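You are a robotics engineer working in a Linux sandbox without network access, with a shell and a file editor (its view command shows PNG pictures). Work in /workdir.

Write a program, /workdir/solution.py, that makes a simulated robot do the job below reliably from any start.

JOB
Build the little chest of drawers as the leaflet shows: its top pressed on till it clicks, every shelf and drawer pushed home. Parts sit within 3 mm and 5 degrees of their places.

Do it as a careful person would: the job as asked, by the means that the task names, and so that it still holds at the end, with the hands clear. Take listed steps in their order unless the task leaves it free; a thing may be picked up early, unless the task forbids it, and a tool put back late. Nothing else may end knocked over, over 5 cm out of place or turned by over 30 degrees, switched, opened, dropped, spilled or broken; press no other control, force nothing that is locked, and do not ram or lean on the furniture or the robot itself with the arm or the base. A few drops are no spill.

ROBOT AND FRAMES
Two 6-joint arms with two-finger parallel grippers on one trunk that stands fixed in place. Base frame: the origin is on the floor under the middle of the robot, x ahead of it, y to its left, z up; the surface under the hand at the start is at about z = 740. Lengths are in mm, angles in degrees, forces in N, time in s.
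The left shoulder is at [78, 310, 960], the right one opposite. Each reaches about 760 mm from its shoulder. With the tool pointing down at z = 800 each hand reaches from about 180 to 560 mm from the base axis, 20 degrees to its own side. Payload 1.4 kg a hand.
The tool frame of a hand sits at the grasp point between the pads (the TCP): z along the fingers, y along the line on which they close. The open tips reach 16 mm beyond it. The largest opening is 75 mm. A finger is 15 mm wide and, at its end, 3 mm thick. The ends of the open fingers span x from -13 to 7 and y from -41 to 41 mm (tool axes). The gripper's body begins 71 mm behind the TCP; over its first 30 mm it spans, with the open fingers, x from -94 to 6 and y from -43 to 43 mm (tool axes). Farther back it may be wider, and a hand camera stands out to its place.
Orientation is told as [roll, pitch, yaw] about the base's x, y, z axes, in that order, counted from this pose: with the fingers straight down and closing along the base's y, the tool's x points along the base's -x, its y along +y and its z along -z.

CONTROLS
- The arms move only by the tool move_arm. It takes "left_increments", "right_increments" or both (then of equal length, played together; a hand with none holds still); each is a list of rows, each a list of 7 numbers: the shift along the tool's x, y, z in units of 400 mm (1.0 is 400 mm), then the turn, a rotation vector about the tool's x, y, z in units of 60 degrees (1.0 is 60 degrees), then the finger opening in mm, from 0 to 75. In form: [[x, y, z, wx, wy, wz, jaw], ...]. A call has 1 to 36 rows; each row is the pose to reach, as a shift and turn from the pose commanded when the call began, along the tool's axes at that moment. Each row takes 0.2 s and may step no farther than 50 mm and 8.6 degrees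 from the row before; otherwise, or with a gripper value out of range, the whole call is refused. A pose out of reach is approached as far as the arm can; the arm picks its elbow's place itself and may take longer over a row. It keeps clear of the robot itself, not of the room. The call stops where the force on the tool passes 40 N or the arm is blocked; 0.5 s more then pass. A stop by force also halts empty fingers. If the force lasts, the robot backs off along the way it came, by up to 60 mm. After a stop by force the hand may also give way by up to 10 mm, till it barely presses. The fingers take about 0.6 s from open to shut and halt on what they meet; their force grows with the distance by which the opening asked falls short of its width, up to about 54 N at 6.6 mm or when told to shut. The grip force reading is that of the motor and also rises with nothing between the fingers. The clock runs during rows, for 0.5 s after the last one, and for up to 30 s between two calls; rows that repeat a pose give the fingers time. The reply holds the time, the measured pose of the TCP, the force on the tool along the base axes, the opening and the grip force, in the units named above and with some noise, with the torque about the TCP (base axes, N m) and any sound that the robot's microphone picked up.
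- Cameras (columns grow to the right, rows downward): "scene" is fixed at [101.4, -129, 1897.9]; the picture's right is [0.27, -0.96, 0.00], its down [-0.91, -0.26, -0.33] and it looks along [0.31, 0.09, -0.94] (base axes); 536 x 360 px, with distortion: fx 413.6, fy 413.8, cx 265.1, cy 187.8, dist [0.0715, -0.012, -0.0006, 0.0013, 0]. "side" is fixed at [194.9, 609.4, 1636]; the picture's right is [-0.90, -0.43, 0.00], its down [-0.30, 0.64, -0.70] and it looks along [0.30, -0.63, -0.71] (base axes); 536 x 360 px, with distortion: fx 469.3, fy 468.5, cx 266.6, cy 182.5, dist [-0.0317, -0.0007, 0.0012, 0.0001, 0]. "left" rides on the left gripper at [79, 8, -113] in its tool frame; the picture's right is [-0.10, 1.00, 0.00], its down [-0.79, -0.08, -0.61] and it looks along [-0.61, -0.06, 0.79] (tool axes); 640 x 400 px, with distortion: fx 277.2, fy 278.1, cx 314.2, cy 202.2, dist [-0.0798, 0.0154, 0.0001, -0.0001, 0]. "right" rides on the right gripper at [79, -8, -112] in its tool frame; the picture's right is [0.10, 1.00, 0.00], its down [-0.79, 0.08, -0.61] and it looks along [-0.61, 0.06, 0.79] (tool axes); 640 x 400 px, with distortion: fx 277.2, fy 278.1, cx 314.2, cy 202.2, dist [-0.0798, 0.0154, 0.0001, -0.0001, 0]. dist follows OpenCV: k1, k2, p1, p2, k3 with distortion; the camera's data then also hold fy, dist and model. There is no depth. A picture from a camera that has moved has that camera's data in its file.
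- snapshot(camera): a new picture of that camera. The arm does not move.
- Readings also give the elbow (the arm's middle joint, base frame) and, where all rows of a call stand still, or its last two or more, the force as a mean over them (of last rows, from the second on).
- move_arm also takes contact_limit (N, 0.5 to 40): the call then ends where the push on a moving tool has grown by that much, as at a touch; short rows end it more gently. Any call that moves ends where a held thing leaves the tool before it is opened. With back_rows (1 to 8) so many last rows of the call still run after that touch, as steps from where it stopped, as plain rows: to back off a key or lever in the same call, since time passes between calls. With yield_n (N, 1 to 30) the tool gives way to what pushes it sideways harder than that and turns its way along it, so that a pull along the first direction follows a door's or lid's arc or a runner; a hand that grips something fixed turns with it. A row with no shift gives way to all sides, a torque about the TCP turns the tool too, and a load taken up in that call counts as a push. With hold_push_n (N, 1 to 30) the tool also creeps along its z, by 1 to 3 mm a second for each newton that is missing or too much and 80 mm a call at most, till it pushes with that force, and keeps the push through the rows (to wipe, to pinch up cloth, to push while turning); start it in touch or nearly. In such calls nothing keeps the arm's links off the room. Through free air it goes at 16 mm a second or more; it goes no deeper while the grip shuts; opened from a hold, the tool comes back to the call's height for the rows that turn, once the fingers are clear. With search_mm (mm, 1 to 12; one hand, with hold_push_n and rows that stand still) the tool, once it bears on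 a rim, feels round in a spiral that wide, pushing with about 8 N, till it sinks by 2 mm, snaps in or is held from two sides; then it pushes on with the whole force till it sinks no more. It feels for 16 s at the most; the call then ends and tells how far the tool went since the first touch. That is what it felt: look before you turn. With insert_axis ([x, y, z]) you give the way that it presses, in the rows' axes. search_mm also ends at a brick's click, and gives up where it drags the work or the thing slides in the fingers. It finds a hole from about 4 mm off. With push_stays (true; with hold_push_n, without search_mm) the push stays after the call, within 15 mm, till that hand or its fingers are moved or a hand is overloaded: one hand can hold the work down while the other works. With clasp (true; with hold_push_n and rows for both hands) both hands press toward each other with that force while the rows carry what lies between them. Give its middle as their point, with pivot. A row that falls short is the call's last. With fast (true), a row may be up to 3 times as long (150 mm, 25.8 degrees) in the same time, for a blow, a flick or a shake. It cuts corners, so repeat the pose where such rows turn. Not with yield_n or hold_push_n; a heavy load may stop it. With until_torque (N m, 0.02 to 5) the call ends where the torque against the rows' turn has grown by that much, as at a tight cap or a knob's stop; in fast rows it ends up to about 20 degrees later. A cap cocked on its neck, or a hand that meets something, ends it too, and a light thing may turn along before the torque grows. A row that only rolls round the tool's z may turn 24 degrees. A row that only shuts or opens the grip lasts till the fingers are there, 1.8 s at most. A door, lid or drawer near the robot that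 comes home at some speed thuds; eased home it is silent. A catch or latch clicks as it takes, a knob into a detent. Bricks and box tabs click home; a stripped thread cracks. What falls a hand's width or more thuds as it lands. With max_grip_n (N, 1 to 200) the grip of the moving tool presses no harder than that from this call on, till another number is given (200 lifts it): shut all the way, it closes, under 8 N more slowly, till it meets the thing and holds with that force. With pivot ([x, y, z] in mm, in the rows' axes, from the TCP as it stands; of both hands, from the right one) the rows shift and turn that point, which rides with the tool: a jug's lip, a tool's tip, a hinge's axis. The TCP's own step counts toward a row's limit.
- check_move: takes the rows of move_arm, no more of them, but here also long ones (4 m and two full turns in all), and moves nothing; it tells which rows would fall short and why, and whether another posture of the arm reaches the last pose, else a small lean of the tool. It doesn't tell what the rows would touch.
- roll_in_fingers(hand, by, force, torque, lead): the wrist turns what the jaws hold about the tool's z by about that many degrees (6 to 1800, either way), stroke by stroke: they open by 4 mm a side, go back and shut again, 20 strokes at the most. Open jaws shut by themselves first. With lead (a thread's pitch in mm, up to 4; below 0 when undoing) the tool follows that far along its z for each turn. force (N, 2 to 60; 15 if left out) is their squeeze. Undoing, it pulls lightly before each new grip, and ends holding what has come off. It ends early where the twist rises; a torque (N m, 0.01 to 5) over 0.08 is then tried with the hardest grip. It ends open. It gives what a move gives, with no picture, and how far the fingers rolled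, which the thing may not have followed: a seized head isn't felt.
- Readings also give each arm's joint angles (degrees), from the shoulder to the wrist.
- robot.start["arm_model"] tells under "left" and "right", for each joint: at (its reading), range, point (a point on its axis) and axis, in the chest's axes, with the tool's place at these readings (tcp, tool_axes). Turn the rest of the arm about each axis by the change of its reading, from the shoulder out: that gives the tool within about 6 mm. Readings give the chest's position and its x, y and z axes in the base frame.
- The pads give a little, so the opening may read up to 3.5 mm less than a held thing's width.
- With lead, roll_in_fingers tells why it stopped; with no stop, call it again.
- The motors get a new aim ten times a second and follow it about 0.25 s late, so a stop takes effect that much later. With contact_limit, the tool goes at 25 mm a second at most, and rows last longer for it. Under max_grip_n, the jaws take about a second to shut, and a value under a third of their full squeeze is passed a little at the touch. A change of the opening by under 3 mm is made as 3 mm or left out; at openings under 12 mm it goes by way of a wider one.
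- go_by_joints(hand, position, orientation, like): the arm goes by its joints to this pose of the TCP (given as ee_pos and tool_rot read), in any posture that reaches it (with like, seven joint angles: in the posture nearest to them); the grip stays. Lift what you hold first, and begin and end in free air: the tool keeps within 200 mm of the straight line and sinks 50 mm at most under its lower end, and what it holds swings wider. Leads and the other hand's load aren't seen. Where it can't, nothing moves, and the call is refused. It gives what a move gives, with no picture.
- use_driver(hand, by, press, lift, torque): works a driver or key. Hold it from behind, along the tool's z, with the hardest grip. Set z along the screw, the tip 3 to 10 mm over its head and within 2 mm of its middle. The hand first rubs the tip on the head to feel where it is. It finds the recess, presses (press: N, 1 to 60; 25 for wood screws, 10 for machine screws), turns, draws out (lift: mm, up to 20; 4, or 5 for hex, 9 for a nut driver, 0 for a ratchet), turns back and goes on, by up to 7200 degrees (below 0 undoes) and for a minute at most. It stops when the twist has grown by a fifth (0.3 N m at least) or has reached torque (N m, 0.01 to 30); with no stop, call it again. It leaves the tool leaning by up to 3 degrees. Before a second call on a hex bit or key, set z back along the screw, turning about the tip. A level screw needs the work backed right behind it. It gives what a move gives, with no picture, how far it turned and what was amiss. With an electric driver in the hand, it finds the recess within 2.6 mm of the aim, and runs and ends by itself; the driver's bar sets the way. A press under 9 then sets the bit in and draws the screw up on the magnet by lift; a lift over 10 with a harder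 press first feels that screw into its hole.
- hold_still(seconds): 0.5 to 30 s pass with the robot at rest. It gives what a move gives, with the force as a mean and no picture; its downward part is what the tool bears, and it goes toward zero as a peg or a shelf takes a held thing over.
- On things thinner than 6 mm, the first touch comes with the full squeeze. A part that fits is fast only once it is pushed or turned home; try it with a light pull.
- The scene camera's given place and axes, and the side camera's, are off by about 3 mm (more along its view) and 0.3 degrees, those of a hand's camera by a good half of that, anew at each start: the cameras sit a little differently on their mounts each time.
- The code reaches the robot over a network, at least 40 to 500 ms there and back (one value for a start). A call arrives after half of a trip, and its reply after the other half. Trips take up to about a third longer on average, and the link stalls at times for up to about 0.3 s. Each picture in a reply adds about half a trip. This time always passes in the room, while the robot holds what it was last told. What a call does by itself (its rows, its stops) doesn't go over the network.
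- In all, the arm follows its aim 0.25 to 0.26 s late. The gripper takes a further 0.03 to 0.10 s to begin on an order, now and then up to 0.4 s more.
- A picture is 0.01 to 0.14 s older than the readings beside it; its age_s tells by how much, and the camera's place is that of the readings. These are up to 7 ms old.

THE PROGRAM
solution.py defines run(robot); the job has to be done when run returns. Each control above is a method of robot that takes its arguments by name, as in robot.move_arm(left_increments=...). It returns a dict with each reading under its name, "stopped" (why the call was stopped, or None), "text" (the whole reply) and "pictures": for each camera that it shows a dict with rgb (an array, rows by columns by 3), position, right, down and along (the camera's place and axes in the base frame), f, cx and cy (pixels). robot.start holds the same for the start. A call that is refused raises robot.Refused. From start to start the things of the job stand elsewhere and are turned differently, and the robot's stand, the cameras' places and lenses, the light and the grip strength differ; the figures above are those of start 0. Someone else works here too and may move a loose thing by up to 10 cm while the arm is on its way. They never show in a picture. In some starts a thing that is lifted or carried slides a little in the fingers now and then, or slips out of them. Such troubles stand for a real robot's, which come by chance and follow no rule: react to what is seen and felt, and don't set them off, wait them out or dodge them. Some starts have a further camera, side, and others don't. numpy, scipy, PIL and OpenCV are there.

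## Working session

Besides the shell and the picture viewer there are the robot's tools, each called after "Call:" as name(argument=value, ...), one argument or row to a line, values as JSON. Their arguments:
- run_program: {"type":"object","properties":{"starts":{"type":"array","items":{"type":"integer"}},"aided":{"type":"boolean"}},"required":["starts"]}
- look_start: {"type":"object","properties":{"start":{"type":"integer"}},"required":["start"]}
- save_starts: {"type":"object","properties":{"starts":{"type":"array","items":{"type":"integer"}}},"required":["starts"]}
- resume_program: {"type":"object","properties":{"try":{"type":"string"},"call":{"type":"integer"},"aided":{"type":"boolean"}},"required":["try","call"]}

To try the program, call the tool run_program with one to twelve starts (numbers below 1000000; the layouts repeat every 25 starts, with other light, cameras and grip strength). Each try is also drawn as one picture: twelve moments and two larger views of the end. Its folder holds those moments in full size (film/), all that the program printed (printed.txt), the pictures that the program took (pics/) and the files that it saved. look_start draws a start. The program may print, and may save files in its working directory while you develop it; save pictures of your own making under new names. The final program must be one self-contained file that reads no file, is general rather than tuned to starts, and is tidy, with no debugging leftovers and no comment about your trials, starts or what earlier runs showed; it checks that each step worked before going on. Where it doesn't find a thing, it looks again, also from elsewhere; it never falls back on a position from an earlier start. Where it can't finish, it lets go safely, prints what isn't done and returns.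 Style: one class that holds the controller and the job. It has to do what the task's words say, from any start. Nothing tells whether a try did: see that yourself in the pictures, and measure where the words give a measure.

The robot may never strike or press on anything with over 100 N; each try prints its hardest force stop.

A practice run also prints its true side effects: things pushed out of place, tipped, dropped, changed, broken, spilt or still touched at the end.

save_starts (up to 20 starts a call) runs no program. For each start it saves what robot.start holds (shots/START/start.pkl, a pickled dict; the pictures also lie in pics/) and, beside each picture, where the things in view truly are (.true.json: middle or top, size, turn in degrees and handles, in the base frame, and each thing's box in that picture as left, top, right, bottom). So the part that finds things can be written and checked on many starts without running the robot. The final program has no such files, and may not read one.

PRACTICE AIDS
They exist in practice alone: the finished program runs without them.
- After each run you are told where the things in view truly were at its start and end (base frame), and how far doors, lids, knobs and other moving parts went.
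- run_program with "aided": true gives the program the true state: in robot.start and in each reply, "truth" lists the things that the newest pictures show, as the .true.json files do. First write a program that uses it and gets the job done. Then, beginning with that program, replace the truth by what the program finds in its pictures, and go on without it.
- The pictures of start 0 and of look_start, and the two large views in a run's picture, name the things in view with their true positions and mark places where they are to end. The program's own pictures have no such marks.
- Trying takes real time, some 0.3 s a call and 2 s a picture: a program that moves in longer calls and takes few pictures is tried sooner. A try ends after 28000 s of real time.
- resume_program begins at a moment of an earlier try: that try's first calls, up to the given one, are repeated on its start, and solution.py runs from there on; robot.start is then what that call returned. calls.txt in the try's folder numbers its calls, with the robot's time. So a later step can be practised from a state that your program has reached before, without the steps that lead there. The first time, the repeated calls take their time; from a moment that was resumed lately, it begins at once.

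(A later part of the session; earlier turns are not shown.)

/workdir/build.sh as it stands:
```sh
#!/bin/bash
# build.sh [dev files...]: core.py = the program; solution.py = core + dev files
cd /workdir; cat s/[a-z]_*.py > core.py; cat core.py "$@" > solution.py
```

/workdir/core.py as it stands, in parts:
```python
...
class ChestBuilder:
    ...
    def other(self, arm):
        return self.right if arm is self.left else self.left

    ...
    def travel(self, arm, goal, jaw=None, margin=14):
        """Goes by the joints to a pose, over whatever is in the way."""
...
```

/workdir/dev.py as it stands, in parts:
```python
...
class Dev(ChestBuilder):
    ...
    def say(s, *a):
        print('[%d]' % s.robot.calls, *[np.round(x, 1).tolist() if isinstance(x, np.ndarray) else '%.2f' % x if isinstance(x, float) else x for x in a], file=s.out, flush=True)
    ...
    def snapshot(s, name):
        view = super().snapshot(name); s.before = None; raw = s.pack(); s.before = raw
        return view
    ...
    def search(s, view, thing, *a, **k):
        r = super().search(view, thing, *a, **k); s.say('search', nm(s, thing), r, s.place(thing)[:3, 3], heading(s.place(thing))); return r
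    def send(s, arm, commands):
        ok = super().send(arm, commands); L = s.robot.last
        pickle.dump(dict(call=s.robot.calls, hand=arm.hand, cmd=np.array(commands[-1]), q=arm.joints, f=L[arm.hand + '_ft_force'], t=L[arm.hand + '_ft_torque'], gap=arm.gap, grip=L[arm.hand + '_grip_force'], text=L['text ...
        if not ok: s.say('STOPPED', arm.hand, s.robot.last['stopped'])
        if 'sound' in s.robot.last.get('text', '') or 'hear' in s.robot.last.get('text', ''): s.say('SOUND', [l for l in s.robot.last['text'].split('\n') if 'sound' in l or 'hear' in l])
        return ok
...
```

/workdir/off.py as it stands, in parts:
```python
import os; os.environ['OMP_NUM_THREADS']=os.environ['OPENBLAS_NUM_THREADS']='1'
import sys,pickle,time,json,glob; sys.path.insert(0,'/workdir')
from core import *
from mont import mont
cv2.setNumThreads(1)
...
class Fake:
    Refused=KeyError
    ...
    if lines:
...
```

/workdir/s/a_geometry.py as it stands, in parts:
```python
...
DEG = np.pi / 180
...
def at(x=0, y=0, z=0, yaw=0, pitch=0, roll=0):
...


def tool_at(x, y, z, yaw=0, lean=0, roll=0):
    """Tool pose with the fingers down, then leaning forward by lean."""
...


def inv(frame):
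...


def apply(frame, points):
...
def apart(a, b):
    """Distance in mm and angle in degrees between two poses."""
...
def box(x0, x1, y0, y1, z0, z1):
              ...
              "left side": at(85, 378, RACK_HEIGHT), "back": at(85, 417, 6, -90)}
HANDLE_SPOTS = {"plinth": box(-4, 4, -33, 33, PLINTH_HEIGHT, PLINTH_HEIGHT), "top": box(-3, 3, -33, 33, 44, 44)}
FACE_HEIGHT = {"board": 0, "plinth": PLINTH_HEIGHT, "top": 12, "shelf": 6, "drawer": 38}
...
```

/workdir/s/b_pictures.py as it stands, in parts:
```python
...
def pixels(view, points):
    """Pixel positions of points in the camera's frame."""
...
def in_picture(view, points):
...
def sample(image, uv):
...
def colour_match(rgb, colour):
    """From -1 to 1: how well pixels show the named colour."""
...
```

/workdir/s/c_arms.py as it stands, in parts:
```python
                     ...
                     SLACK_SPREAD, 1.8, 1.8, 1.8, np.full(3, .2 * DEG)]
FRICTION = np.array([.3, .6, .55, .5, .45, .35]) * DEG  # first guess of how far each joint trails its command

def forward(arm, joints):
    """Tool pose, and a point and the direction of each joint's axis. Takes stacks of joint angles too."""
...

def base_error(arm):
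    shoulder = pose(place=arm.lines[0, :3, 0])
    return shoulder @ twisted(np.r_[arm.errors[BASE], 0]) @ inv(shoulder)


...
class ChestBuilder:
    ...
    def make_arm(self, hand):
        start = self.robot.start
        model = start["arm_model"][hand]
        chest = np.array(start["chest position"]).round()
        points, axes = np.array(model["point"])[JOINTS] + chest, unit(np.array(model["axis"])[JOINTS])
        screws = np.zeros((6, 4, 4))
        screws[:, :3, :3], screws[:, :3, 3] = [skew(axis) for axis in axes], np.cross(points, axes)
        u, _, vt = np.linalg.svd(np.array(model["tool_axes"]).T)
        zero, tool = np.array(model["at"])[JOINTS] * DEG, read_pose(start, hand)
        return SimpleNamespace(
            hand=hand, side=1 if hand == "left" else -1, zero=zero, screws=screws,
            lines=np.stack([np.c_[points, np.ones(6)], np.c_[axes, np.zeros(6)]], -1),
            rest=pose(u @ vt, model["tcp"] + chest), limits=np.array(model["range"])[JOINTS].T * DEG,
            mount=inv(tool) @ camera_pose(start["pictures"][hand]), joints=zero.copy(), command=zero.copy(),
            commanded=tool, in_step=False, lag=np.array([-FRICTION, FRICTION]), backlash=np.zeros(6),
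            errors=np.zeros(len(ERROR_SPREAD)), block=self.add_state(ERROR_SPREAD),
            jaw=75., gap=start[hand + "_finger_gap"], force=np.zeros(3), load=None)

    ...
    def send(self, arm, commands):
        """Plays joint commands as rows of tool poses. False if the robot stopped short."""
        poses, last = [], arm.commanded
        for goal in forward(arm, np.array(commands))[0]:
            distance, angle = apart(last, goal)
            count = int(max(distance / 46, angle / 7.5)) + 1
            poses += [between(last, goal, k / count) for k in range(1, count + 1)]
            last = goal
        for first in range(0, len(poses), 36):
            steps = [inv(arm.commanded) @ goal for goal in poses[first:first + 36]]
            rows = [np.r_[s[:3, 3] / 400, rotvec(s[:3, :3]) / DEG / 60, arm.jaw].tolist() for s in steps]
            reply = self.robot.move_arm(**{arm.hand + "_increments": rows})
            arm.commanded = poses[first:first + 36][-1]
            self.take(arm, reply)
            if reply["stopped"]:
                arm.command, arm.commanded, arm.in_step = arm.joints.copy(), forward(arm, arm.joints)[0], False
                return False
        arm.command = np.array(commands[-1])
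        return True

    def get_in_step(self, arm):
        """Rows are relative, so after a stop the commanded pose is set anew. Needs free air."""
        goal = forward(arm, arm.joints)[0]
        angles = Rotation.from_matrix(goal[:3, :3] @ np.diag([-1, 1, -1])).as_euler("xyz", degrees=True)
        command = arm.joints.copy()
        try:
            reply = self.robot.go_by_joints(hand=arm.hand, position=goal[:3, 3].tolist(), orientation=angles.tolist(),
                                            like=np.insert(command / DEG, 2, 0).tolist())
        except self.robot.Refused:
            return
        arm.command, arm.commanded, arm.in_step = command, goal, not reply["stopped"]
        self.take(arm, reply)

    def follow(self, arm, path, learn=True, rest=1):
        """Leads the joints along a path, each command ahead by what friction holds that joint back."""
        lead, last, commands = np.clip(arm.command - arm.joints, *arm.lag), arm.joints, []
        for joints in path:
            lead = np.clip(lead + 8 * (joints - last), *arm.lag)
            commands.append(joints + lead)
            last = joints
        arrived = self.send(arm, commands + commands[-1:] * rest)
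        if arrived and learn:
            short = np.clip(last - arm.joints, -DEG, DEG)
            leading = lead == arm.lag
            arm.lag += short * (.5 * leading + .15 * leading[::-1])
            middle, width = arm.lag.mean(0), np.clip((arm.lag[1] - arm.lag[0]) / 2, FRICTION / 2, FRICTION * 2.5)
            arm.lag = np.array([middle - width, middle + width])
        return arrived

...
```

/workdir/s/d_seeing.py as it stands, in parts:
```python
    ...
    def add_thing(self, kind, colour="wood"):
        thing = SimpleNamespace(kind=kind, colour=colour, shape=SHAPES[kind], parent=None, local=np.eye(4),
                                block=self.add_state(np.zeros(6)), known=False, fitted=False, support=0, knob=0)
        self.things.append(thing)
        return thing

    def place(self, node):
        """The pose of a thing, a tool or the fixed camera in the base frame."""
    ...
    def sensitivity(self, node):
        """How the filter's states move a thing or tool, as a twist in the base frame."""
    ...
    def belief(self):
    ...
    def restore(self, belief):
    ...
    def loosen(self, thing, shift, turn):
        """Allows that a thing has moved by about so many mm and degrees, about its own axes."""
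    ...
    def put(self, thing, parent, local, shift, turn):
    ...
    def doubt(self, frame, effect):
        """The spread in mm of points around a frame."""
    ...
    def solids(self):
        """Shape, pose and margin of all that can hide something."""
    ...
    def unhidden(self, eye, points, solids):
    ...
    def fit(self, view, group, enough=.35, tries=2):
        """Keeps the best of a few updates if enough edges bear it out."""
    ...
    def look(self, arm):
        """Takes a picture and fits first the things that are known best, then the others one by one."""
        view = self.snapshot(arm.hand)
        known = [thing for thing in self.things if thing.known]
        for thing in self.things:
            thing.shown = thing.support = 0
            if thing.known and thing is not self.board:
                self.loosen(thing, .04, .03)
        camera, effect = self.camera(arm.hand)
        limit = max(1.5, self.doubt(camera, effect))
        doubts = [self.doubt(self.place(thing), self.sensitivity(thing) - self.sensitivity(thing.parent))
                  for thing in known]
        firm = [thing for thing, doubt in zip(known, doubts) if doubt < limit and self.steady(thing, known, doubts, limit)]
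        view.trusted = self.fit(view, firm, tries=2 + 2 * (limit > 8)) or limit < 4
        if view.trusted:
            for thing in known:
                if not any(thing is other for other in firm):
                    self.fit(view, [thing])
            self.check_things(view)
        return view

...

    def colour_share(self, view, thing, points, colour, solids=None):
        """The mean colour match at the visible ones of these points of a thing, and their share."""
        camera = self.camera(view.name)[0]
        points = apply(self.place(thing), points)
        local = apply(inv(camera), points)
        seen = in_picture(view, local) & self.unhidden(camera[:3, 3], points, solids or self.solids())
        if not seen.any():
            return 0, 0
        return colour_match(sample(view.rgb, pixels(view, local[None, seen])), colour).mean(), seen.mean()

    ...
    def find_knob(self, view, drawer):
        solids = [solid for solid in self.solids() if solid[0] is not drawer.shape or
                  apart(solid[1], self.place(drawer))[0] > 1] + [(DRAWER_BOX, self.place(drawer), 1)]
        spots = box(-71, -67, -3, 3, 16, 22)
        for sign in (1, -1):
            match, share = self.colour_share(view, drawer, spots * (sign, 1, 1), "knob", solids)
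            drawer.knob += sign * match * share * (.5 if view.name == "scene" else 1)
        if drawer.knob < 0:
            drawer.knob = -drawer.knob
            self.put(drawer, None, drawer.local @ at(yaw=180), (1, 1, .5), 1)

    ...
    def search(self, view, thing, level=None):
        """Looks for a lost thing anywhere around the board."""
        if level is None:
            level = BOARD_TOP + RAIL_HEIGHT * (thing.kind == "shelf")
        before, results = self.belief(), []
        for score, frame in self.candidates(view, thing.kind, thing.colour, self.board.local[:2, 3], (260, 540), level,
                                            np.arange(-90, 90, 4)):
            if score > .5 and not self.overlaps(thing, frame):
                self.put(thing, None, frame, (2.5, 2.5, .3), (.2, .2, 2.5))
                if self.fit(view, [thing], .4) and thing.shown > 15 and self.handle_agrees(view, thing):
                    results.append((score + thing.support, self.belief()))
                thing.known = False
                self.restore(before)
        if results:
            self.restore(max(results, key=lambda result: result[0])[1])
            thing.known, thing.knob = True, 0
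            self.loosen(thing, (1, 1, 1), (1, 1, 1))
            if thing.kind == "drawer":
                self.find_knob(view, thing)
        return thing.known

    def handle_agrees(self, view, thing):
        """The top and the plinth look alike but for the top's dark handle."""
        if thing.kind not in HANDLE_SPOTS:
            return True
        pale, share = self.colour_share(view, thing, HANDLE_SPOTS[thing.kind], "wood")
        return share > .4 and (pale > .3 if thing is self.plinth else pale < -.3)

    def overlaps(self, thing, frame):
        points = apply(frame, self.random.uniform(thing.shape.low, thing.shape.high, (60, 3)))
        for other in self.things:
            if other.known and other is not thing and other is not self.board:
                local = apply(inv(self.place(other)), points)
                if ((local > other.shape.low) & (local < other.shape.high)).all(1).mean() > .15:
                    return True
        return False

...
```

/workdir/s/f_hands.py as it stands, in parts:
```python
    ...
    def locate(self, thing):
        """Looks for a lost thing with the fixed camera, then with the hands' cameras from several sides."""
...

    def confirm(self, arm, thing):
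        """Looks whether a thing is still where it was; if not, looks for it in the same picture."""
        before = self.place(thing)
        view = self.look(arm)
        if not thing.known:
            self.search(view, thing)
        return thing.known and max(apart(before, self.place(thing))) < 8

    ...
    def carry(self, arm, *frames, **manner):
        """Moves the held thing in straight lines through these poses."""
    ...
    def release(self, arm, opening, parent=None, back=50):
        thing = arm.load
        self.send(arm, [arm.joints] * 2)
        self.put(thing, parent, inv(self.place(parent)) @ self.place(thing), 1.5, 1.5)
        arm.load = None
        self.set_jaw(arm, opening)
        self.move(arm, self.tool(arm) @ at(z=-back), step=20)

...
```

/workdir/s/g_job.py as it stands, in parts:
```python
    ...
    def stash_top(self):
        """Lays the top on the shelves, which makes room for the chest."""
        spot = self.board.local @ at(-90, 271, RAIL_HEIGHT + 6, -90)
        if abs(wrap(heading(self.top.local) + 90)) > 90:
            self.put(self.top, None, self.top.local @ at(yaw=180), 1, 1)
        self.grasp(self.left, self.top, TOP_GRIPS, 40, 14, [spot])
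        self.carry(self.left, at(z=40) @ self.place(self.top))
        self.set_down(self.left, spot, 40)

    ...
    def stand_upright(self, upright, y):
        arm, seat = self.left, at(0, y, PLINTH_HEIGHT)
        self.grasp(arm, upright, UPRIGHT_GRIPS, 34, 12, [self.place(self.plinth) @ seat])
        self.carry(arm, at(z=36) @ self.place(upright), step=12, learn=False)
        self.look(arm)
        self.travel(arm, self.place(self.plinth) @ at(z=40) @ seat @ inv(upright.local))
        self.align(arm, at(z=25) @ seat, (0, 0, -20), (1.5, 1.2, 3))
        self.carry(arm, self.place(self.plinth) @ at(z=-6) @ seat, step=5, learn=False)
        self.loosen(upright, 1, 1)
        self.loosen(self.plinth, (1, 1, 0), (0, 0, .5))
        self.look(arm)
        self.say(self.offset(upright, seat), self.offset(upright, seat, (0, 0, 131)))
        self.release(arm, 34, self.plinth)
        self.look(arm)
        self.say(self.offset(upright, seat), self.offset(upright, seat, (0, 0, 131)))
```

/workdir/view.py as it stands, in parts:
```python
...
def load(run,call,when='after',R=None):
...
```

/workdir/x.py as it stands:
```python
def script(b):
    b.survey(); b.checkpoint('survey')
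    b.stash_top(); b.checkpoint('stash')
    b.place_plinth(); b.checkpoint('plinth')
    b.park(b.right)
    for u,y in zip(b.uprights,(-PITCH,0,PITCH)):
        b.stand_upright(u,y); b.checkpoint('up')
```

View /workdir/tmp/a.png

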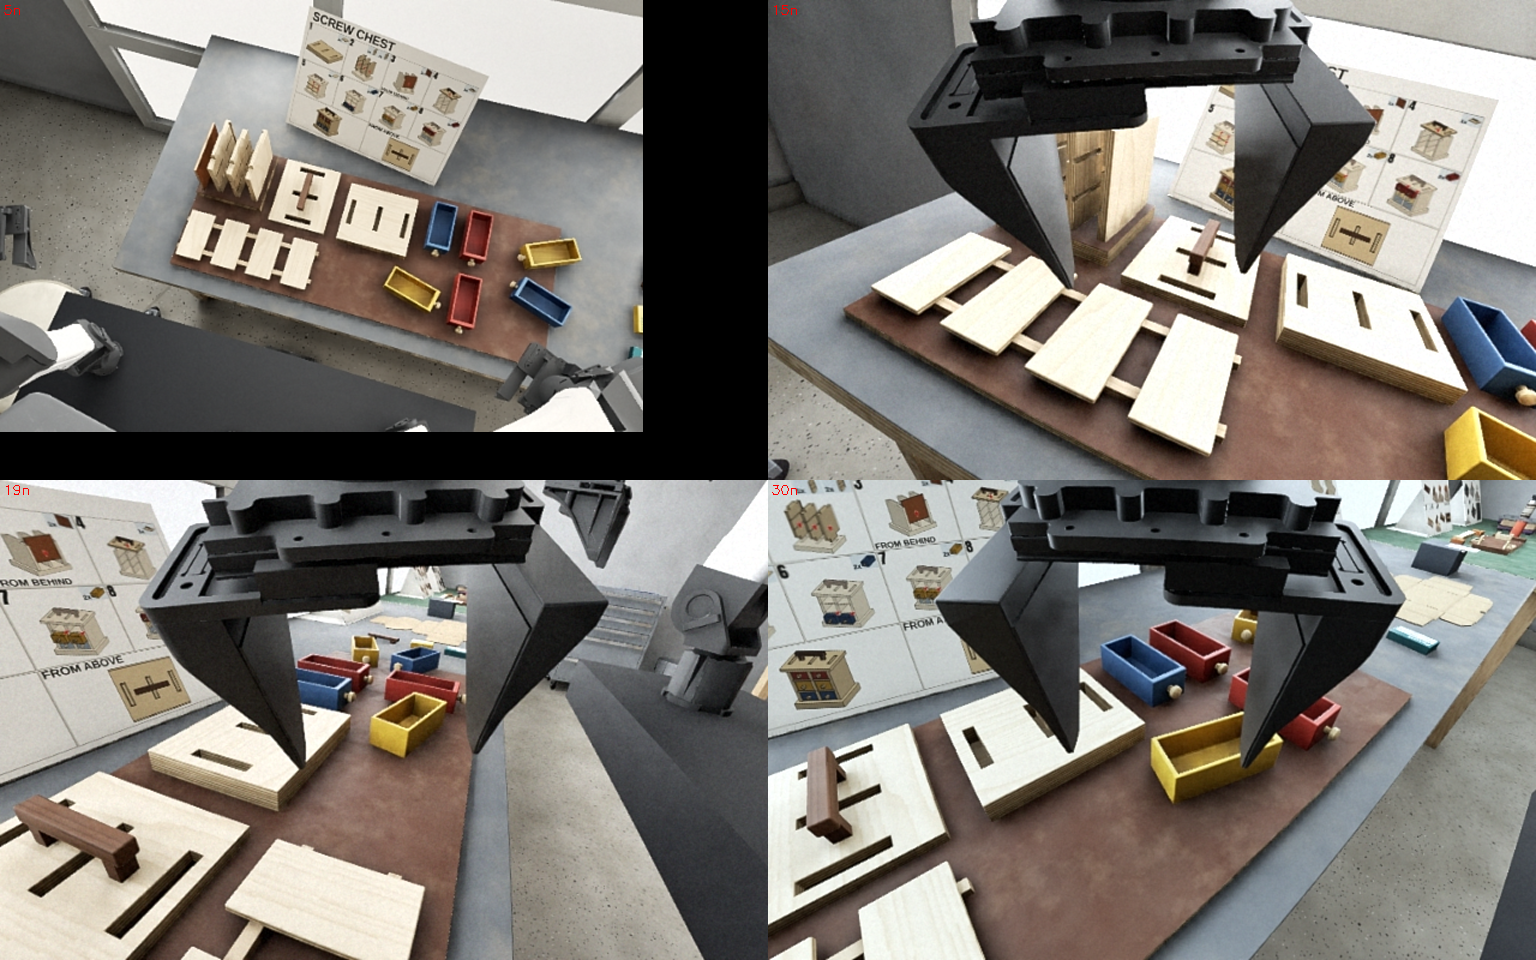

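```bash
cd /workdir && cat > ed.py <<'E'
def sub(f,*pairs):
    p='/workdir/'+f; t=open(p).read()
    for a,b in zip(pairs[::2],pairs[1::2]):
        assert t.count(a)==1,(f,t.count(a),a); t=t.replace(a,b)
    open(p,'w').write(t)
def method(f,name,new):
    """replace a whole method (or add when name starts with + : before that method)"""
    import re
    p='/workdir/'+f; t=open(p).read(); add=name[0]=='+'; name=name.lstrip('+')
    m=re.search(r'(    @staticmethod\n)?    def '+name+r'\(.*?(?=\n    def |\n    @|\n    # ---|\n\n\ndef |\Z)',t,re.S); assert m,name
    t=t[:m.start()]+(new.strip('\n')+'\n' if new.strip() else '')+('\n'+t[m.start():] if add else t[m.end()+(0 if new.strip() else 1):])
    open(p,'w').write(t)
E
python - <<'E'
from ed import *
sub('s/a_geometry.py','''HANDLE_SPOTS =''','''WEIGHTS = {"plinth": 3.5, "top": 1.9, "left side": 1.4, "right side": 1.4, "divider": 1.25, "back": .65, "shelf": .25,
           "drawer": .45}
HANDLE_SPOTS =''')
sub('s/c_arms.py','''FRICTION = np''','''STIFFNESS = np.array([80, 80, 80, 10, 10, 10]) * 1000.  # N mm per radian
FRICTION = np''','''def base_error(arm):''','''def bend(arm, joints, force, point):
    """By how much the soft joints must be led ahead for a point of the tool to exert a force."""
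    tool, points, axes = forward(arm, joints)
    return np.cross(axes, apply(tool, point) - points) @ force / STIFFNESS


def base_error(arm):''','''jaw=75., gap''','''bend=np.zeros(6), jaw=75., gap''','''                arm.command, arm.commanded, arm.in_step = arm.joints.copy(), forward(arm, arm.joints)[0], False
''','''                arm.command, arm.commanded, arm.in_step = arm.joints.copy(), forward(arm, arm.joints)[0], False
                arm.bend = np.zeros(6)
''','''        arm.command, arm.commanded, arm.in_step = command, goal, not reply["stopped"]
''','''        arm.command, arm.commanded, arm.in_step, arm.bend = command, goal, not reply["stopped"], np.zeros(6)
''','''    def follow(self, arm, path, learn=True, rest=1):
        """Leads the joints along a path, each command ahead by what friction holds that joint back."""
        lead, last, commands = np.clip(arm.command - arm.joints, *arm.lag), arm.joints, []
        for joints in path:
            lead = np.clip(lead + 8 * (joints - last), *arm.lag)
            commands.append(joints + lead)
''','''    def follow(self, arm, path, learn=True, rest=1):
        """Leads the joints along a path, each command ahead by what friction and the load hold that joint back."""
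        lead, last, commands = np.clip(arm.command - arm.bend - arm.joints, *arm.lag), arm.joints, []
        for joints in path:
            lead, arm.bend = np.clip(lead + 8 * (joints - last), *arm.lag), np.zeros(6)
            if arm.load:
                middle = apply(arm.load.local, (arm.load.shape.low + arm.load.shape.high) / 2)
                arm.bend = bend(arm, joints, (0, 0, WEIGHTS[arm.load.kind]), middle)
            commands.append(joints + lead + arm.bend)
''')
method('s/d_seeing.py','look','''
    def family(self, thing):
        return [thing] + [other for other in self.things if other.parent is thing and other.known]

    def look(self, arm):
        """Takes a picture and fits first the things that are known best, then the others one by one."""
        view = self.snapshot(arm.hand)
        known = [thing for thing in self.things if thing.known]
        for thing in self.things:
            thing.shown = thing.support = 0
        limit = max(1.5, self.doubt(*self.camera(arm.hand)))
        for thing in known:
            self.loosen(thing, *((0, 0) if thing is self.board else (.04, .03)))
            thing.firm = self.doubt(self.place(thing), self.sensitivity(thing) - self.sensitivity(thing.parent)) < limit
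        firm = [thing for thing in known if thing.firm and getattr(thing.parent, "firm", True)]
        view.trusted = self.fit(view, firm, tries=2 + 2 * (limit > 8)) or limit < 4
        if view.trusted:
            for thing in known:
                if not thing.firm:
                    self.fit(view, [thing] + [child for child in self.family(thing) if child.firm])
            for thing in known:
                if thing is not self.board and not hasattr(thing.parent, "kind"):
                    self.check(view, thing)
        return view
''')
method('s/d_seeing.py','steady','')
method('s/d_seeing.py','colour_share','''
    def colours(self, view, thing, points, solids=None):
        """The colours at the visible ones of these points of a thing."""
        camera = self.camera(view.name)[0]
        points = apply(self.place(thing), points)
        local = apply(inv(camera), points)
        seen = in_picture(view, local) & self.unhidden(camera[:3, 3], points, solids or self.solids())
        return sample(view.rgb, pixels(view, local[None]))[0, seen]
''')
method('s/d_seeing.py','check_things','''
    def check(self, view, thing):
        """Follows a thing that fits badly: near its old place first, then all over the board."""
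        group = self.family(thing)
        shown = sum(member.shown for member in group)
        support = sum(member.shown * member.support for member in group) / max(shown, 1)
        if shown > 20 and support < .5:
            for scale in (1, 3):
                before = self.belief()
                if thing.parent:
                    self.loosen(thing, 1.5 * scale, 2 * scale)
                else:
                    self.loosen(thing, (3 * scale, 3 * scale, .3), (.3, .3, 2.5 * scale))
                if self.fit(view, group, max(support + .15, .42), 3):
                    return
                self.restore(before)
            if support < .25 and not thing.parent and thing.kind in FACE_HEIGHT:
                thing.known = False
                self.search(view, thing)
        elif thing.kind == "drawer" and shown > 25:
            self.find_knob(view, thing)
''')
sub('s/d_seeing.py','''            match, share = self.colour_share(view, drawer, spots * (sign, 1, 1), "knob", solids)
            drawer.knob += sign * match * share * (.5 if view.name == "scene" else 1)
''','''            match = colour_match(self.colours(view, drawer, spots * (sign, 1, 1), solids), "knob").sum() / len(spots)
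            drawer.knob += sign * match * (.5 if view.name == "scene" else 1)
''','self.put(drawer, None, drawer.local @ at(yaw=180), (1, 1, .5), 1)','self.put(drawer, drawer.parent, drawer.local @ at(yaw=180), (1, 1, .5), 1)',
'known=False, fitted=False, support=0, knob=0','known=False, firm=False, shown=0, support=0, knob=0',
'if self.fit(view, [thing], .4) and thing.shown > 15','if self.fit(view, self.family(thing), .4) and thing.shown > 15',
'if other.known and other is not thing and other is not self.board:','if other.known and other is not thing and other is not self.board and other.parent is not thing:')
method('s/d_seeing.py','handle_agrees','''
    def handle_agrees(self, view, thing):
        """The top and the plinth look alike but for the top's dark handle."""
        if thing.kind not in HANDLE_SPOTS or len(self.family(thing)) > 1:
            return True
        height = FACE_HEIGHT[thing.kind]
        handle = self.colours(view, thing, HANDLE_SPOTS[thing.kind])
        face = self.colours(view, thing, box(-55, 55, -45, 45, height, height))
        return min(len(handle), len(face)) > 3 and (handle[:, 1].mean() < .85 * face[:, 1].mean()) == (thing is self.top)
''')
sub('s/b_pictures.py',"\n              \"wood\":","\n              \"wood\":")
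method('s/f_hands.py','confirm','''
    def confirm(self, arm, thing):
        """Looks whether a thing is still where it was."""
        before = self.place(thing)
        self.look(arm)
        return thing.known and max(apart(before, self.place(thing))) < 8
''')
sub('s/f_hands.py','''        self.send(arm, [arm.joints] * 2)
''','''        self.send(arm, [arm.joints] * 2)
        arm.bend = np.zeros(6)
''')
sub('s/g_job.py','''        spot = self.board.local''','''        self.locate(self.top)
        spot = self.board.local''','''        self.carry(arm, at(z=36) @ self.place(upright), step=12, learn=False)
''','''        self.carry(arm, at(z=45) @ self.place(upright), step=12, learn=False)
''','at(z=40) @ seat @ inv(upright.local))','at(z=45) @ seat @ inv(upright.local))')
E
grep -n "other.parent is thing\|\.firm" s/*.py | wc -l; ./build.sh dev.py x.py; python -c "import solution"
```

```text
5
```

Call:
run_program(
  starts=[0,1,8],
  aided=true,
)

```text
start 0: the program ran to its end; ended at 234 s after 151 calls; force stops 0; side effects: none; picture: runs/011_start0/film.png
truly, at the start (base frame, mm): chest side middle [556.0, 228.0, 833.0], turned -90.0 degrees; chest divider middle [550.0, 184.0, 833.0], turned -90.0 degrees; chest side middle [556.0, 140.0, 833.0], turned -90.0 degrees; chest back panel middle [550.0, 267.0, 820.0], turned 0.0 degrees; chest shelf middle [375.0, 250.0, 761.0], turned -90.0 degrees; chest shelf middle [375.0, 164.0, 761.0], turned -90.0 degrees; chest shelf middle [375.0, 78.0, 761.0], turned -90.0 degrees; chest shelf middle [375.0, -8.0, 761.0], turned -90.0 degrees; blue screw drawer middle [439.0, -551.0, 768.0], turned 160.0 degrees; blue screw drawer middle [542.0, -310.0, 768.0], turned -90.0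 degrees; yellow screw drawer middle [381.0, -281.0, 768.0], turned -16.0 degrees; yellow screw drawer middle [552.0, -557.0, 768.0], turned -156.0 degrees; red screw drawer middle [543.0, -395.0, 768.0], turned -90.0 degrees; red screw drawer middle [383.0, -395.0, 768.0], turned -90.0 degrees; chest top middle [545.0, 27.0, 771.0], turned 0.0 degrees; hinge box middle [360.0, -785.0, 748.0], turned -6.0 degrees
truly, at the end (base frame, mm): chest side middle [607.0, -44.0, 855.0], turned -135.0 degrees; chest divider middle [542.0, -82.0, 835.0], turned -135.0 degrees; chest side middle [499.0, -132.0, 835.0], turned -135.0 degrees; chest back panel middle [550.0, 272.0, 820.0], turned 0.0 degrees; chest shelf middle [375.0, 250.0, 761.0], turned -90.0 degrees; chest shelf middle [375.0, 164.0, 761.0], turned -90.0 degrees; chest shelf middle [375.0, 78.0, 761.0], turned -90.0 degrees; chest shelf middle [375.0, -8.0, 761.0], turned -90.0 degrees; blue screw drawer middle [439.0, -551.0, 768.0], turned 160.0 degrees; blue screw drawer middle [543.0, -310.0, 768.0], turned -90.0 degrees; yellow screw drawer middle [381.0, -281.0, 768.0], turned -16.0 degrees; yellow screw drawer middle [552.0, -557.0, 768.0], turned -156.0 degrees; red screw drawer middle [543.0, -395.0, 768.0], turned -90.0 degrees; red screw drawer middle [383.0, -395.0, 768.0], turned -90.0 degrees; chest top middle [375.0, 120.0, 786.0], turned 0.0 degrees; chest plinth middle [542.0, -82.0, 761.0], turned -135.0 degrees

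start 1: the program ran to its end; ended at 256 s after 145 calls; force stops 0; side effects: none; picture: runs/011_start1/film.png
truly, at the start (base frame, mm): chest side middle [556.0, 278.0, 833.0], turned -90.0 degrees; chest divider middle [550.0, 234.0, 833.0], turned -90.0 degrees; chest side middle [556.0, 190.0, 833.0], turned -90.0 degrees; chest back panel middle [550.0, 317.0, 820.0], turned 0.0 degrees; chest shelf middle [375.0, 300.0, 761.0], turned -90.0 degrees; chest shelf middle [375.0, 214.0, 761.0], turned -90.0 degrees; chest shelf middle [375.0, 128.0, 761.0], turned -90.0 degrees; chest shelf middle [375.0, 42.0, 761.0], turned -90.0 degrees; blue screw drawer middle [304.0, -359.0, 768.0], turned 165.0 degrees; blue screw drawer middle [542.0, -260.0, 768.0], turned -90.0 degrees; yellow screw drawer middle [373.0, -141.0, 768.0], turned -104.0 degrees; yellow screw drawer middle [523.0, -501.0, 768.0], turned 157.0 degrees; red screw drawer middle [568.0, -357.0, 768.0], turned -75.0 degrees; red screw drawer middle [407.0, -281.0, 768.0], turned 175.0 degrees; chest top middle [545.0, 77.0, 771.0], turned 0.0 degrees; chest parts board middle [465.0, -100.0, 755.0], turned -90.0 degrees
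truly, at the end (base frame, mm): chest side middle [600.0, -37.0, 835.0], turned -140.0 degrees; chest divider middle [546.0, -76.0, 835.0], turned -140.0 degrees; chest side middle [499.0, -123.0, 835.0], turned -140.0 degrees; chest back panel middle [550.0, 317.0, 820.0], turned 0.0 degrees; chest shelf middle [375.0, 300.0, 761.0], turned -90.0 degrees; chest shelf middle [375.0, 214.0, 761.0], turned -90.0 degrees; chest shelf middle [375.0, 128.0, 761.0], turned -90.0 degrees; chest shelf middle [375.0, 42.0, 761.0], turned -90.0 degrees; blue screw drawer middle [304.0, -359.0, 768.0], turned 165.0 degrees; blue screw drawer middle [543.0, -260.0, 768.0], turned -90.0 degrees; yellow screw drawer middle [373.0, -141.0, 768.0], turned -104.0 degrees; yellow screw drawer middle [523.0, -501.0, 768.0], turned 157.0 degrees; red screw drawer middle [568.0, -357.0, 768.0], turned -75.0 degrees; red screw drawer middle [407.0, -281.0, 768.0], turned 175.0 degrees; chest top middle [377.0, 172.0, 786.0], turned 0.0 degrees; chest plinth middle [546.0, -76.0, 761.0], turned -140.0 degrees

start 8: the program ran to its end; ended at 116 s after 46 calls; force stops 0; side effects: none; picture: runs/011_start8/film.png
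truly, at the start (base frame, mm): chest side middle [556.0, 178.0, 833.0], turned -90.0 degrees; chest divider middle [550.0, 134.0, 833.0], turned -90.0 degrees; chest side middle [556.0, 90.0, 833.0], turned -90.0 degrees; chest back panel middle [550.0, 217.0, 820.0], turned 0.0 degrees; chest shelf middle [375.0, 200.0, 761.0], turned -90.0 degrees; chest shelf middle [375.0, 114.0, 761.0], turned -90.0 degrees; chest shelf middle [375.0, 28.0, 761.0], turned -90.0 degrees; chest shelf middle [375.0, -58.0, 761.0], turned -90.0 degrees; blue screw drawer middle [339.0, -333.0, 768.0], turned -72.0 degrees; blue screw drawer middle [542.0, -360.0, 768.0], turned -90.0 degrees; yellow screw drawer middle [336.0, -178.0, 768.0], turned -94.0 degrees; yellow screw drawer middle [520.0, -602.0, 768.0], turned -147.0 degrees; red screw drawer middle [378.0, -615.0, 768.0], turned -73.0 degrees; red screw drawer middle [383.0, -445.0, 768.0], turned -90.0 degrees; chest top middle [545.0, -23.0, 771.0], turned 0.0 degrees; chest plinth middle [530.0, -210.0, 761.0], turned -90.0 degrees
truly, at the end (base frame, mm): chest side middle [556.0, 178.0, 833.0], turned -90.0 degrees; chest divider middle [550.0, 134.0, 833.0], turned -90.0 degrees; chest side middle [556.0, 90.0, 833.0], turned -90.0 degrees; chest back panel middle [550.0, 217.0, 820.0], turned 0.0 degrees; chest shelf middle [375.0, 200.0, 761.0], turned -90.0 degrees; chest shelf middle [375.0, 114.0, 761.0], turned -90.0 degrees; chest shelf middle [375.0, 28.0, 761.0], turned -90.0 degrees; chest shelf middle [375.0, -58.0, 761.0], turned -90.0 degrees; blue screw drawer middle [339.0, -333.0, 768.0], turned -72.0 degrees; blue screw drawer middle [543.0, -360.0, 768.0], turned -90.0 degrees; yellow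 screw drawer middle [336.0, -178.0, 768.0], turned -94.0 degrees; yellow screw drawer middle [520.0, -602.0, 768.0], turned -147.0 degrees; red screw drawer middle [378.0, -615.0, 768.0], turned -73.0 degrees; red screw drawer middle [383.0, -445.0, 768.0], turned -90.0 degrees; chest top middle [548.0, -22.0, 771.0], turned 0.0 degrees; chest parts board middle [465.0, -200.0, 755.0], turned -90.0 degrees
un
    try: script(b)
         ~~~~~~^^^
  File "solution.py", line 1293, in script
    b.stash_top(); b.checkpoint('stash')
    ~~~~~~~~~~~^^
  File "solution.py", line 1157, in stash_top
    self.set_down(self.left, spot, 40)
    ~~~~~~~~~~~~~^^^^^^^^^^^^^^^^^^^^^
  File "solution.py", line 1126, in set_down
    self.travel(arm, at(z=25) @ frame @ inv(arm.load.local))
    ~~~~~~~~~~~^^^^^^^^^^^^^^^^^^^^^^^^^^^^^^^^^^^^^^^^^^^^^
  File "solution.py", line 1016, in travel
    raise RuntimeError(f"the {arm.hand} arm met something on its way")
RuntimeError: the left arm met something on its way
```

```bash
cd /workdir && cat > lg.sh <<'E'
#!/bin/bash
# lg.sh run from to [width]: log lines of calls from..to, shortened
awk -v a=$2 -v b=$3 '{ if (match($0,/^\[[0-9]+\]/)) n=substr($0,2,RLENGTH-2)+0; if (n>=a && n<=b) print }' runs/$1*/log.txt | sed -E 's/ (board|shelf[0-3]|[byr][01]):[0-9]+\/[0-9]+//g; s/ lost: / /; s/ cam moved//' | sed '/CHECKPOINT end/,$d' | cut -c1-${4:-150}
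E
chmod +x lg.sh; ./lg.sh 011_start8 35 50; ./lg.sh 011_start0 62 160; python view.py 011_start8 2 1.2 37 39
```

```text
[35] CHECKPOINT survey real 53 wait 36 cpu 14
[35] grip l top [0.0, 0.0, 39.0] [0.0, 0.7, -0.7] 15.00
[37] look l  2.1 0.24 plint:118/59 top:159/81 right:116/52 divid:88/55 left:4/97 0.1s
[38] settle l 1 err [-0.6, -1.8, 1.0] [-0.1, -0.4, -0.0]
[39] look l  0.6 0.20 plint:100/55 top:184/77 right:110/40 divid:8/37 0.3s
[43] settle l 4 err [0.0, 0.8, 0.5] [0.1, 0.0, 0.1]
[44] jaw l 0 15.60 55.40
[46] STOPPED left stopped in row 7 (left hand): the held thing left the tool; the commanded pose is now the measured one
[46] Traceback (most recent call last):
  File "solution.py", line 1287, in run
    try: script(b)
         ~~~~~~^^^
  File "solution.py", line 1293, in script
    b.stash_top(); b.checkpoint('stash')
    ~~~~~~~~~~~^^
  File "solution.py", line 1157, in stash_top
    self.set_down(self.left, spot, 40)
    ~~~~~~~~~~~~~^^^^^^^^^^^^^^^^^^^^^
  File "solution.py", line 1126, in set_down
    self.travel(arm, at(z=25) @ frame @ inv(arm.load.local))
    ~~~~~~~~~~~^^^^^^^^^^^^^^^^^^^^^^^^^^^^^^^^^^^^^^^^^^^^^
  File "solution.py", line 1016, in travel
    raise RuntimeError(f"the {arm.hand} arm met something on its way")
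RuntimeError: the left arm met something on its way

[63] look r  1.1 0.10 plint:194/83 0.1s
[63] CHECKPOINT plinth real 71 wait 53 cpu 15
[64] grip l right [-46.0, 0.0, 70.0] [0.7, 0.0, -0.7] 14.72
[66] look l  1.4 0.19 plint:99/75 top:15/94 right:64/60 divid:81/64 left:131/51 back:50/60 0.1s
[68] settle l 2 err [-0.2, -0.8, -0.2] [-0.0, 0.0, -0.0]
[69] look l  0.9 0.09 plint:91/78 top:25/93 right:131/78 divid:70/65 left:117/49 back:58/69 0.1s
[70] settle l 1 err [-1.0, 1.0, 0.8] [-0.0, 0.1, 0.0]
[71] jaw l 0 11.60 54.30
[73] look l  1.6 0.22 plint:86/83 right:42/58 divid:125/60 left:148/41 back:51/50 0.1s
[75] look l  1.6 0.18 plint:89/84 right:65/55 0.1s
[75]   offset right (0, 0, -20) [0.1, 2.4, 22.7]
[78] settle l 3 err [-0.7, 0.8, -0.2] [0.4, 0.3, -0.0]
[79] look l  1.5 0.09 plint:101/85 right:65/62 0.1s
[79]   offset right (0, 0, -20) [-2.9, 0.1, -1.4]
[82] settle l 3 err [-0.2, -0.1, -0.8] [-0.0, 0.1, 0.1]
[83] look l  1.0 0.06 plint:103/87 right:64/77 0.1s
[83]   offset right (0, 0, -20) [-1.0, -0.5, -0.8]
[85] look l  1.0 0.02 plint:127/89 right:51/64 0.1s
[85]   offset right (0, 0, 0) [1.5, -0.0, 0.2]
[85]   offset right (0, 0, 131) [-0.0, 1.1, 0.2]
[85] [1.5, -0.0, 0.2] [-0.0, 1.1, 0.2]
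[87] jaw l 34 33.70 0.00
[89] look l  1.4 0.11 plint:103/86 right:127/55 0.2s
[89]   offset right (0, 0, 0) [1.3, 0.1, 0.8]
[89]   offset right (0, 0, 131) [-0.8, 0.2, 0.7]
[89] [1.3, 0.1, 0.8] [-0.8, 0.2, 0.7]
[89] CHECKPOINT up real 89 wait 70 cpu 16
[89] grip l divid [-46.0, 0.0, 70.0] [0.8, 0.0, -0.6] 15.00
[91] look l  1.3 0.05 plint:75/77 top:33/85 divid:97/74 left:84/47 back:50/73 0.1s
[93] settle l 2 err [1.1, 0.0, 1.0] [-0.2, -0.3, 0.2]
[94] look l  1.1 0.09 plint:61/73 top:35/85 divid:106/71 left:83/46 back:51/78 0.1s
[95] settle l 1 err [-1.3, 0.1, 0.6] [0.0, 0.1, 0.2]
[96] jaw l 0 11.60 53.80
[98] look l  1.2 0.10 plint:56/79 divid:51/66 left:144/47 back:53/68 0.1s
[100] look l  1.4 0.08 plint:53/81 right:196/48 divid:50/52 0.1s
[100]   offset divid (0, 0, -20) [4.6, 1.9, 24.5]
[102] settle l 2 err [-0.4, 0.4, 0.3] [0.1, 0.2, 0.1]
[103] look l  1.4 0.10 plint:63/82 right:160/50 divid:50/53 0.1s
[103]   offset divid (0, 0, -20) [-2.1, 0.1, -0.7]
[105] settle l 2 err [-0.6, 0.1, -0.4] [0.1, 0.1, -0.2]
[106] look l  1.2 0.09 plint:73/84 right:159/53 divid:50/60 0.1s
[106]   offset divid (0, 0, -20) [-1.7, -1.5, -0.9]
[107] settle l 1 err [-0.5, -0.0, -0.5] [0.1, 0.1, -0.1]
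[108] look l  1.2 0.10 plint:72/83 right:160/56 divid:50/60 0.1s
[108]   offset divid (0, 0, -20) [-1.8, -1.2, -1.3]
[111] settle l 3 err [-1.7, 0.9, -3.1] [0.0, 0.2, -0.2]
[112] look l  1.4 0.11 plint:74/82 right:154/55 divid:50/58 0.1s
[112]   offset divid (0, 0, -20) [-3.3, -1.2, -4.2]
[115] settle l 3 err [1.7, -0.9, 2.3] [-0.2, -0.2, 0.0]
[116] look l  1.5 0.13 plint:73/77 right:164/51 divid:50/55 0.1s
[116]   offset divid (0, 0, -20) [0.9, -0.1, 1.8]
[118] look l  0.8 0.29 plint:69/61 right:146/56 divid:45/64 0.1s
[118]   offset divid (0, 0, 0) [3.2, -0.4, 14.4]
[118]   offset divid (0, 0, 131) [-0.0, 1.8, 14.3]
[118] [3.2, -0.4, 14.4] [-0.0, 1.8, 14.3]
[120] jaw l 34 33.70 0.00
[122] look l  1.9 0.08 plint:63/60 right:118/55 divid:80/48 0.1s
[122]   offset divid (0, 0, 0) [5.2, -0.7, 17.5]
[122]   offset divid (0, 0, 131) [8.4, -0.4, 17.5]
[122] [5.2, -0.7, 17.5] [8.4, -0.4, 17.5]
[122] CHECKPOINT up real 110 wait 90 cpu 17
[122] grip l left [-46.0, 0.0, 70.0] [0.8, 0.0, -0.6] 11.39
[124] look l  1.1 0.15 plint:47/78 top:49/74 divid:41/15 left:62/70 back:41/71 0.2s
[125] settle l 1 err [-0.6, 1.6, 0.2] [0.2, -0.0, 0.3]
[126] look l  1.3 0.09 plint:37/73 top:47/86 left:85/59 back:41/81 0.1s
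[129] settle l 3 err [0.0, 1.4, -0.8] [-0.1, -0.0, 0.2]
[130] jaw l 0 11.60 54.20
[132] look l  1.2 0.09 plint:43/58 left:43/71 back:62/22 0.1s
[134] look l  1.4 0.10 plint:41/74 right:145/60 divid:168/26 left:61/69 0.7s
[134]   offset left (0, 0, -20) [-0.4, -2.4, 24.0]
[137] settle l 3 err [2.6, -2.1, 4.4] [-0.3, -0.4, -0.1]
[138] look l  1.5 0.10 plint:46/71 right:154/64 divid:155/20 left:61/67 0.6s
[138]   offset left (0, 0, -20) [2.8, -0.4, 3.8]
[141] settle l 3 err [-0.4, -0.6, -1.6] [0.1, 0.2, -0.2]
[142] look l  1.3 0.07 plint:54/79 right:162/64 divid:144/22 left:61/66 0.6s
[142]   offset left (0, 0, -20) [-1.0, -1.5, -3.0]
[144] settle l 2 err [0.8, -0.4, -0.6] [-0.0, -0.0, -0.1]
[145] look l  1.5 0.09 plint:48/75 right:151/63 divid:149/20 left:62/68 0.6s
[145]   offset left (0, 0, -20) [-0.2, 1.0, -1.2]
[147] look l  0.7 0.22 plint:48/64 right:154/61 divid:163/22 left:61/67 0.7s
[147]   offset left (0, 0, 0) [12.6, 5.6, 21.2]
[147]   offset left (0, 0, 131) [5.2, 3.0, 21.0]
[147] [12.6, 5.6, 21.2] [5.2, 3.0, 21.0]
[149] jaw l 34 33.70 0.00
[151] look l  1.4 0.06 plint:55/71 right:145/60 divid:124/31 left:63/48 0.2s
[151]   offset left (0, 0, 0) [14.1, 5.9, 21.9]
[151]   offset left (0, 0, 131) [9.0, 6.0, 21.8]
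[151] [14.1, 5.9, 21.9] [9.0, 6.0, 21.8]
[151] CHECKPOINT up real 136 wait 112 cpu 21
```

View /workdir/tmp/a.png

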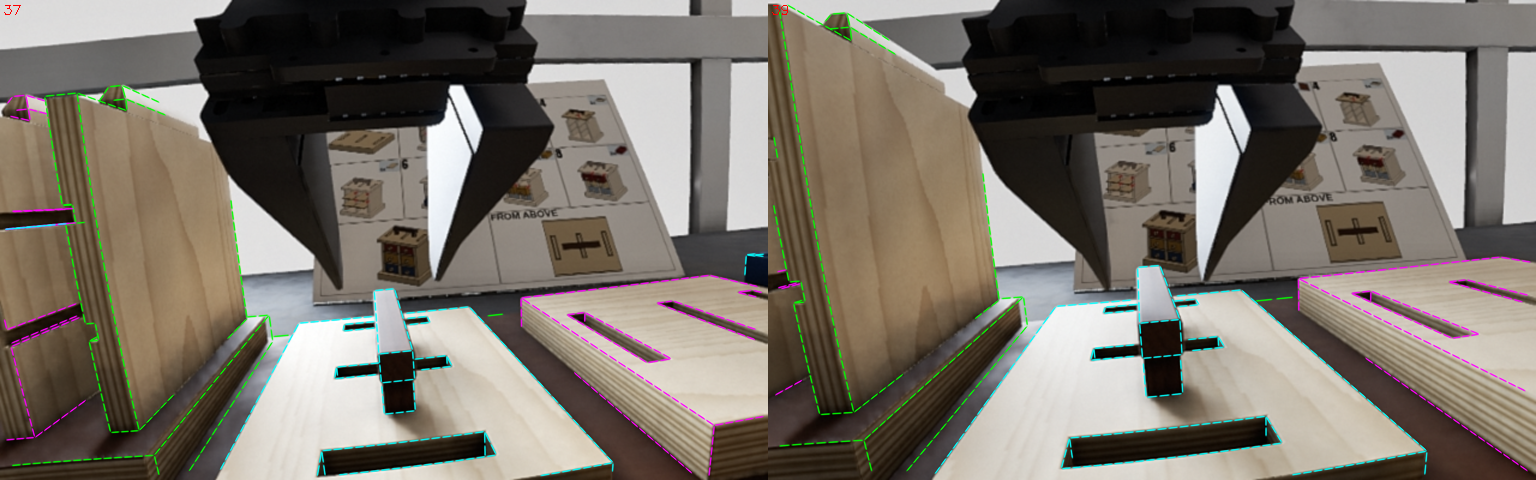

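```bash
cd /workdir && ls runs/011_start1/ck_*; cat > x.py <<'E'
RESUME='/workdir/runs/011_start1/'+[f for f in __import__('os').listdir('/workdir/runs/011_start1') if f.startswith('ck_plinth')][0]
def script(b):
    arm=b.left
    b.travel(arm, b.place(b.plinth)@tool_at(-120,0,140,0,40))
    q0=arm.joints.copy(); R=np.random.default_rng(1); d=np.array([1,1,-1,1,1,1.])
    def trial(name,fn,n=7):
        E=[]
        for i in range(n):
            c=q0+R.uniform(-.4,.4,6)*DEG; b.send(arm,[c+x*DEG for x in fn()]); E.append((c-arm.joints)/DEG)
        E=np.array(E); b.say(name,'mean',np.round(E.mean(0),2).tolist(),'std',np.round(E.std(0),2).tolist())
    z=0*d
    trial('step2',lambda:[-2*d]*3+[z]*2)
    trial('step3',lambda:[-3*d]*3+[z]*2)
    trial('step2 norest',lambda:[-2*d]*2+[z])
    trial('ramp',lambda:[-3*d]*3+[-d*k for k in np.arange(2.5,-.1,-.5)]+[z])
    trial('slow',lambda:[-3*d]*3+[-d*k for k in np.arange(2.8,-.1,-.2)]+[z])
    trial('degauss1',lambda:[d*a*(-1)**k for k,a in enumerate(np.linspace(1.6,0,20))])
    trial('degauss2',lambda:[d*a*(-1)**(k//2) for k,a in enumerate(np.linspace(1.4,0,30))])
    trial('-step2',lambda:[2*d]*3+[z]*2)
E
./build.sh dev.py x.py; grep CHECK runs/011_start1/log.txt
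```

```text
runs/011_start1/ck_end_145.pkl
runs/011_start1/ck_plinth_63.pkl
runs/011_start1/ck_stash_50.pkl
runs/011_start1/ck_survey_35.pkl
runs/011_start1/ck_up_124.pkl
runs/011_start1/ck_up_145.pkl
runs/011_start1/ck_up_85.pkl
[35] CHECKPOINT survey real 51 wait 34 cpu 14
[50] CHECKPOINT stash real 64 wait 46 cpu 15
[63] CHECKPOINT plinth real 74 wait 55 cpu 15
[85] CHECKPOINT up real 90 wait 70 cpu 16
[124] CHECKPOINT up real 118 wait 98 cpu 17
[145] CHECKPOINT up real 138 wait 116 cpu 19
[145] CHECKPOINT end real 138 wait 116 cpu 19
```

Call:
resume_program(
  try="011_start1",
  call=63,
  aided=true,
)

```text
start 1: the program ran to its end; ended at 331 s after 58 calls; force stops 0; side effects: none; picture: runs/012_start1/film.png
truly, at the start (base frame, mm): chest side middle [556.0, 278.0, 833.0], turned -90.0 degrees; chest divider middle [550.0, 234.0, 833.0], turned -90.0 degrees; chest side middle [556.0, 190.0, 833.0], turned -90.0 degrees; chest back panel middle [550.0, 317.0, 820.0], turned 0.0 degrees; chest shelf middle [375.0, 300.0, 761.0], turned -90.0 degrees; chest shelf middle [375.0, 214.0, 761.0], turned -90.0 degrees; chest shelf middle [375.0, 128.0, 761.0], turned -90.0 degrees; chest shelf middle [375.0, 42.0, 761.0], turned -90.0 degrees; blue screw drawer middle [304.0, -359.0, 768.0], turned 165.0 degrees; blue screw drawer middle [542.0, -260.0, 768.0], turned -90.0 degrees; yellow screw drawer middle [373.0, -141.0, 768.0], turned -104.0 degrees; yellow screw drawer middle [523.0, -501.0, 768.0], turned 157.0 degrees; red screw drawer middle [568.0, -357.0, 768.0], turned -75.0 degrees; red screw drawer middle [407.0, -281.0, 768.0], turned 175.0 degrees; chest top middle [545.0, 77.0, 771.0], turned 0.0 degrees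; chest parts board middle [465.0, -100.0, 755.0], turned -90.0 degrees
truly, at the end (base frame, mm): chest side middle [556.0, 278.0, 833.0], turned -90.0 degrees; chest divider middle [550.0, 234.0, 833.0], turned -90.0 degrees; chest side middle [556.0, 190.0, 833.0], turned -90.0 degrees; chest back panel middle [550.0, 317.0, 820.0], turned 0.0 degrees; chest shelf middle [375.0, 300.0, 761.0], turned -90.0 degrees; chest shelf middle [375.0, 214.0, 761.0], turned -90.0 degrees; chest shelf middle [375.0, 128.0, 761.0], turned -90.0 degrees; chest shelf middle [375.0, 42.0, 761.0], turned -90.0 degrees; blue screw drawer middle [304.0, -359.0, 768.0], turned 165.0 degrees; blue screw drawer middle [542.0, -260.0, 768.0], turned -90.0 degrees; yellow screw drawer middle [373.0, -141.0, 768.0], turned -104.0 degrees; yellow screw drawer middle [523.0, -501.0, 768.0], turned 157.0 degrees; red screw drawer middle [568.0, -357.0, 768.0], turned -75.0 degrees; red screw drawer middle [407.0, -281.0, 768.0], turned 175.0 degrees; chest top middle [377.0, 172.0, 786.0], turned 0.0 degrees; chest parts board middle [465.0, -100.0, 755.0], turned -90.0 degrees
```

```bash
cd /workdir && ls runs | tail -2; ./lg.sh 012 0 999
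```

```text
011_start8
012_start1
[72] step2 mean [0.27, 0.8, -0.79, 0.47, 0.41, 0.36] std [0.09, 0.15, 0.31, 0.23, 0.15, 0.08]
[79] step3 mean [0.22, 1.01, -0.77, 0.68, 0.42, 0.37] std [0.07, 0.17, 0.43, 0.34, 0.14, 0.08]
[86] step2 norest mean [0.39, 0.8, -1.0, 0.79, 0.5, 0.38] std [0.06, 0.16, 0.18, 0.17, 0.14, 0.11]
[93] ramp mean [0.27, 0.85, -0.78, 0.77, 0.7, 0.43] std [0.06, 0.16, 0.27, 0.25, 0.12, 0.16]
[100] slow mean [0.25, 0.89, -0.8, 0.7, 0.56, 0.49] std [0.04, 0.17, 0.26, 0.21, 0.11, 0.11]
[107] degauss1 mean [0.02, -0.15, -0.1, -0.08, -0.01, 0.04] std [0.05, 0.13, 0.21, 0.16, 0.04, 0.09]
[114] degauss2 mean [0.05, 0.0, -0.18, 0.04, 0.07, -0.04] std [0.03, 0.07, 0.19, 0.21, 0.07, 0.11]
[121] -step2 mean [-0.28, -1.08, 0.49, -0.35, -0.52, -0.38] std [0.11, 0.12, 0.24, 0.23, 0.13, 0.06]
```

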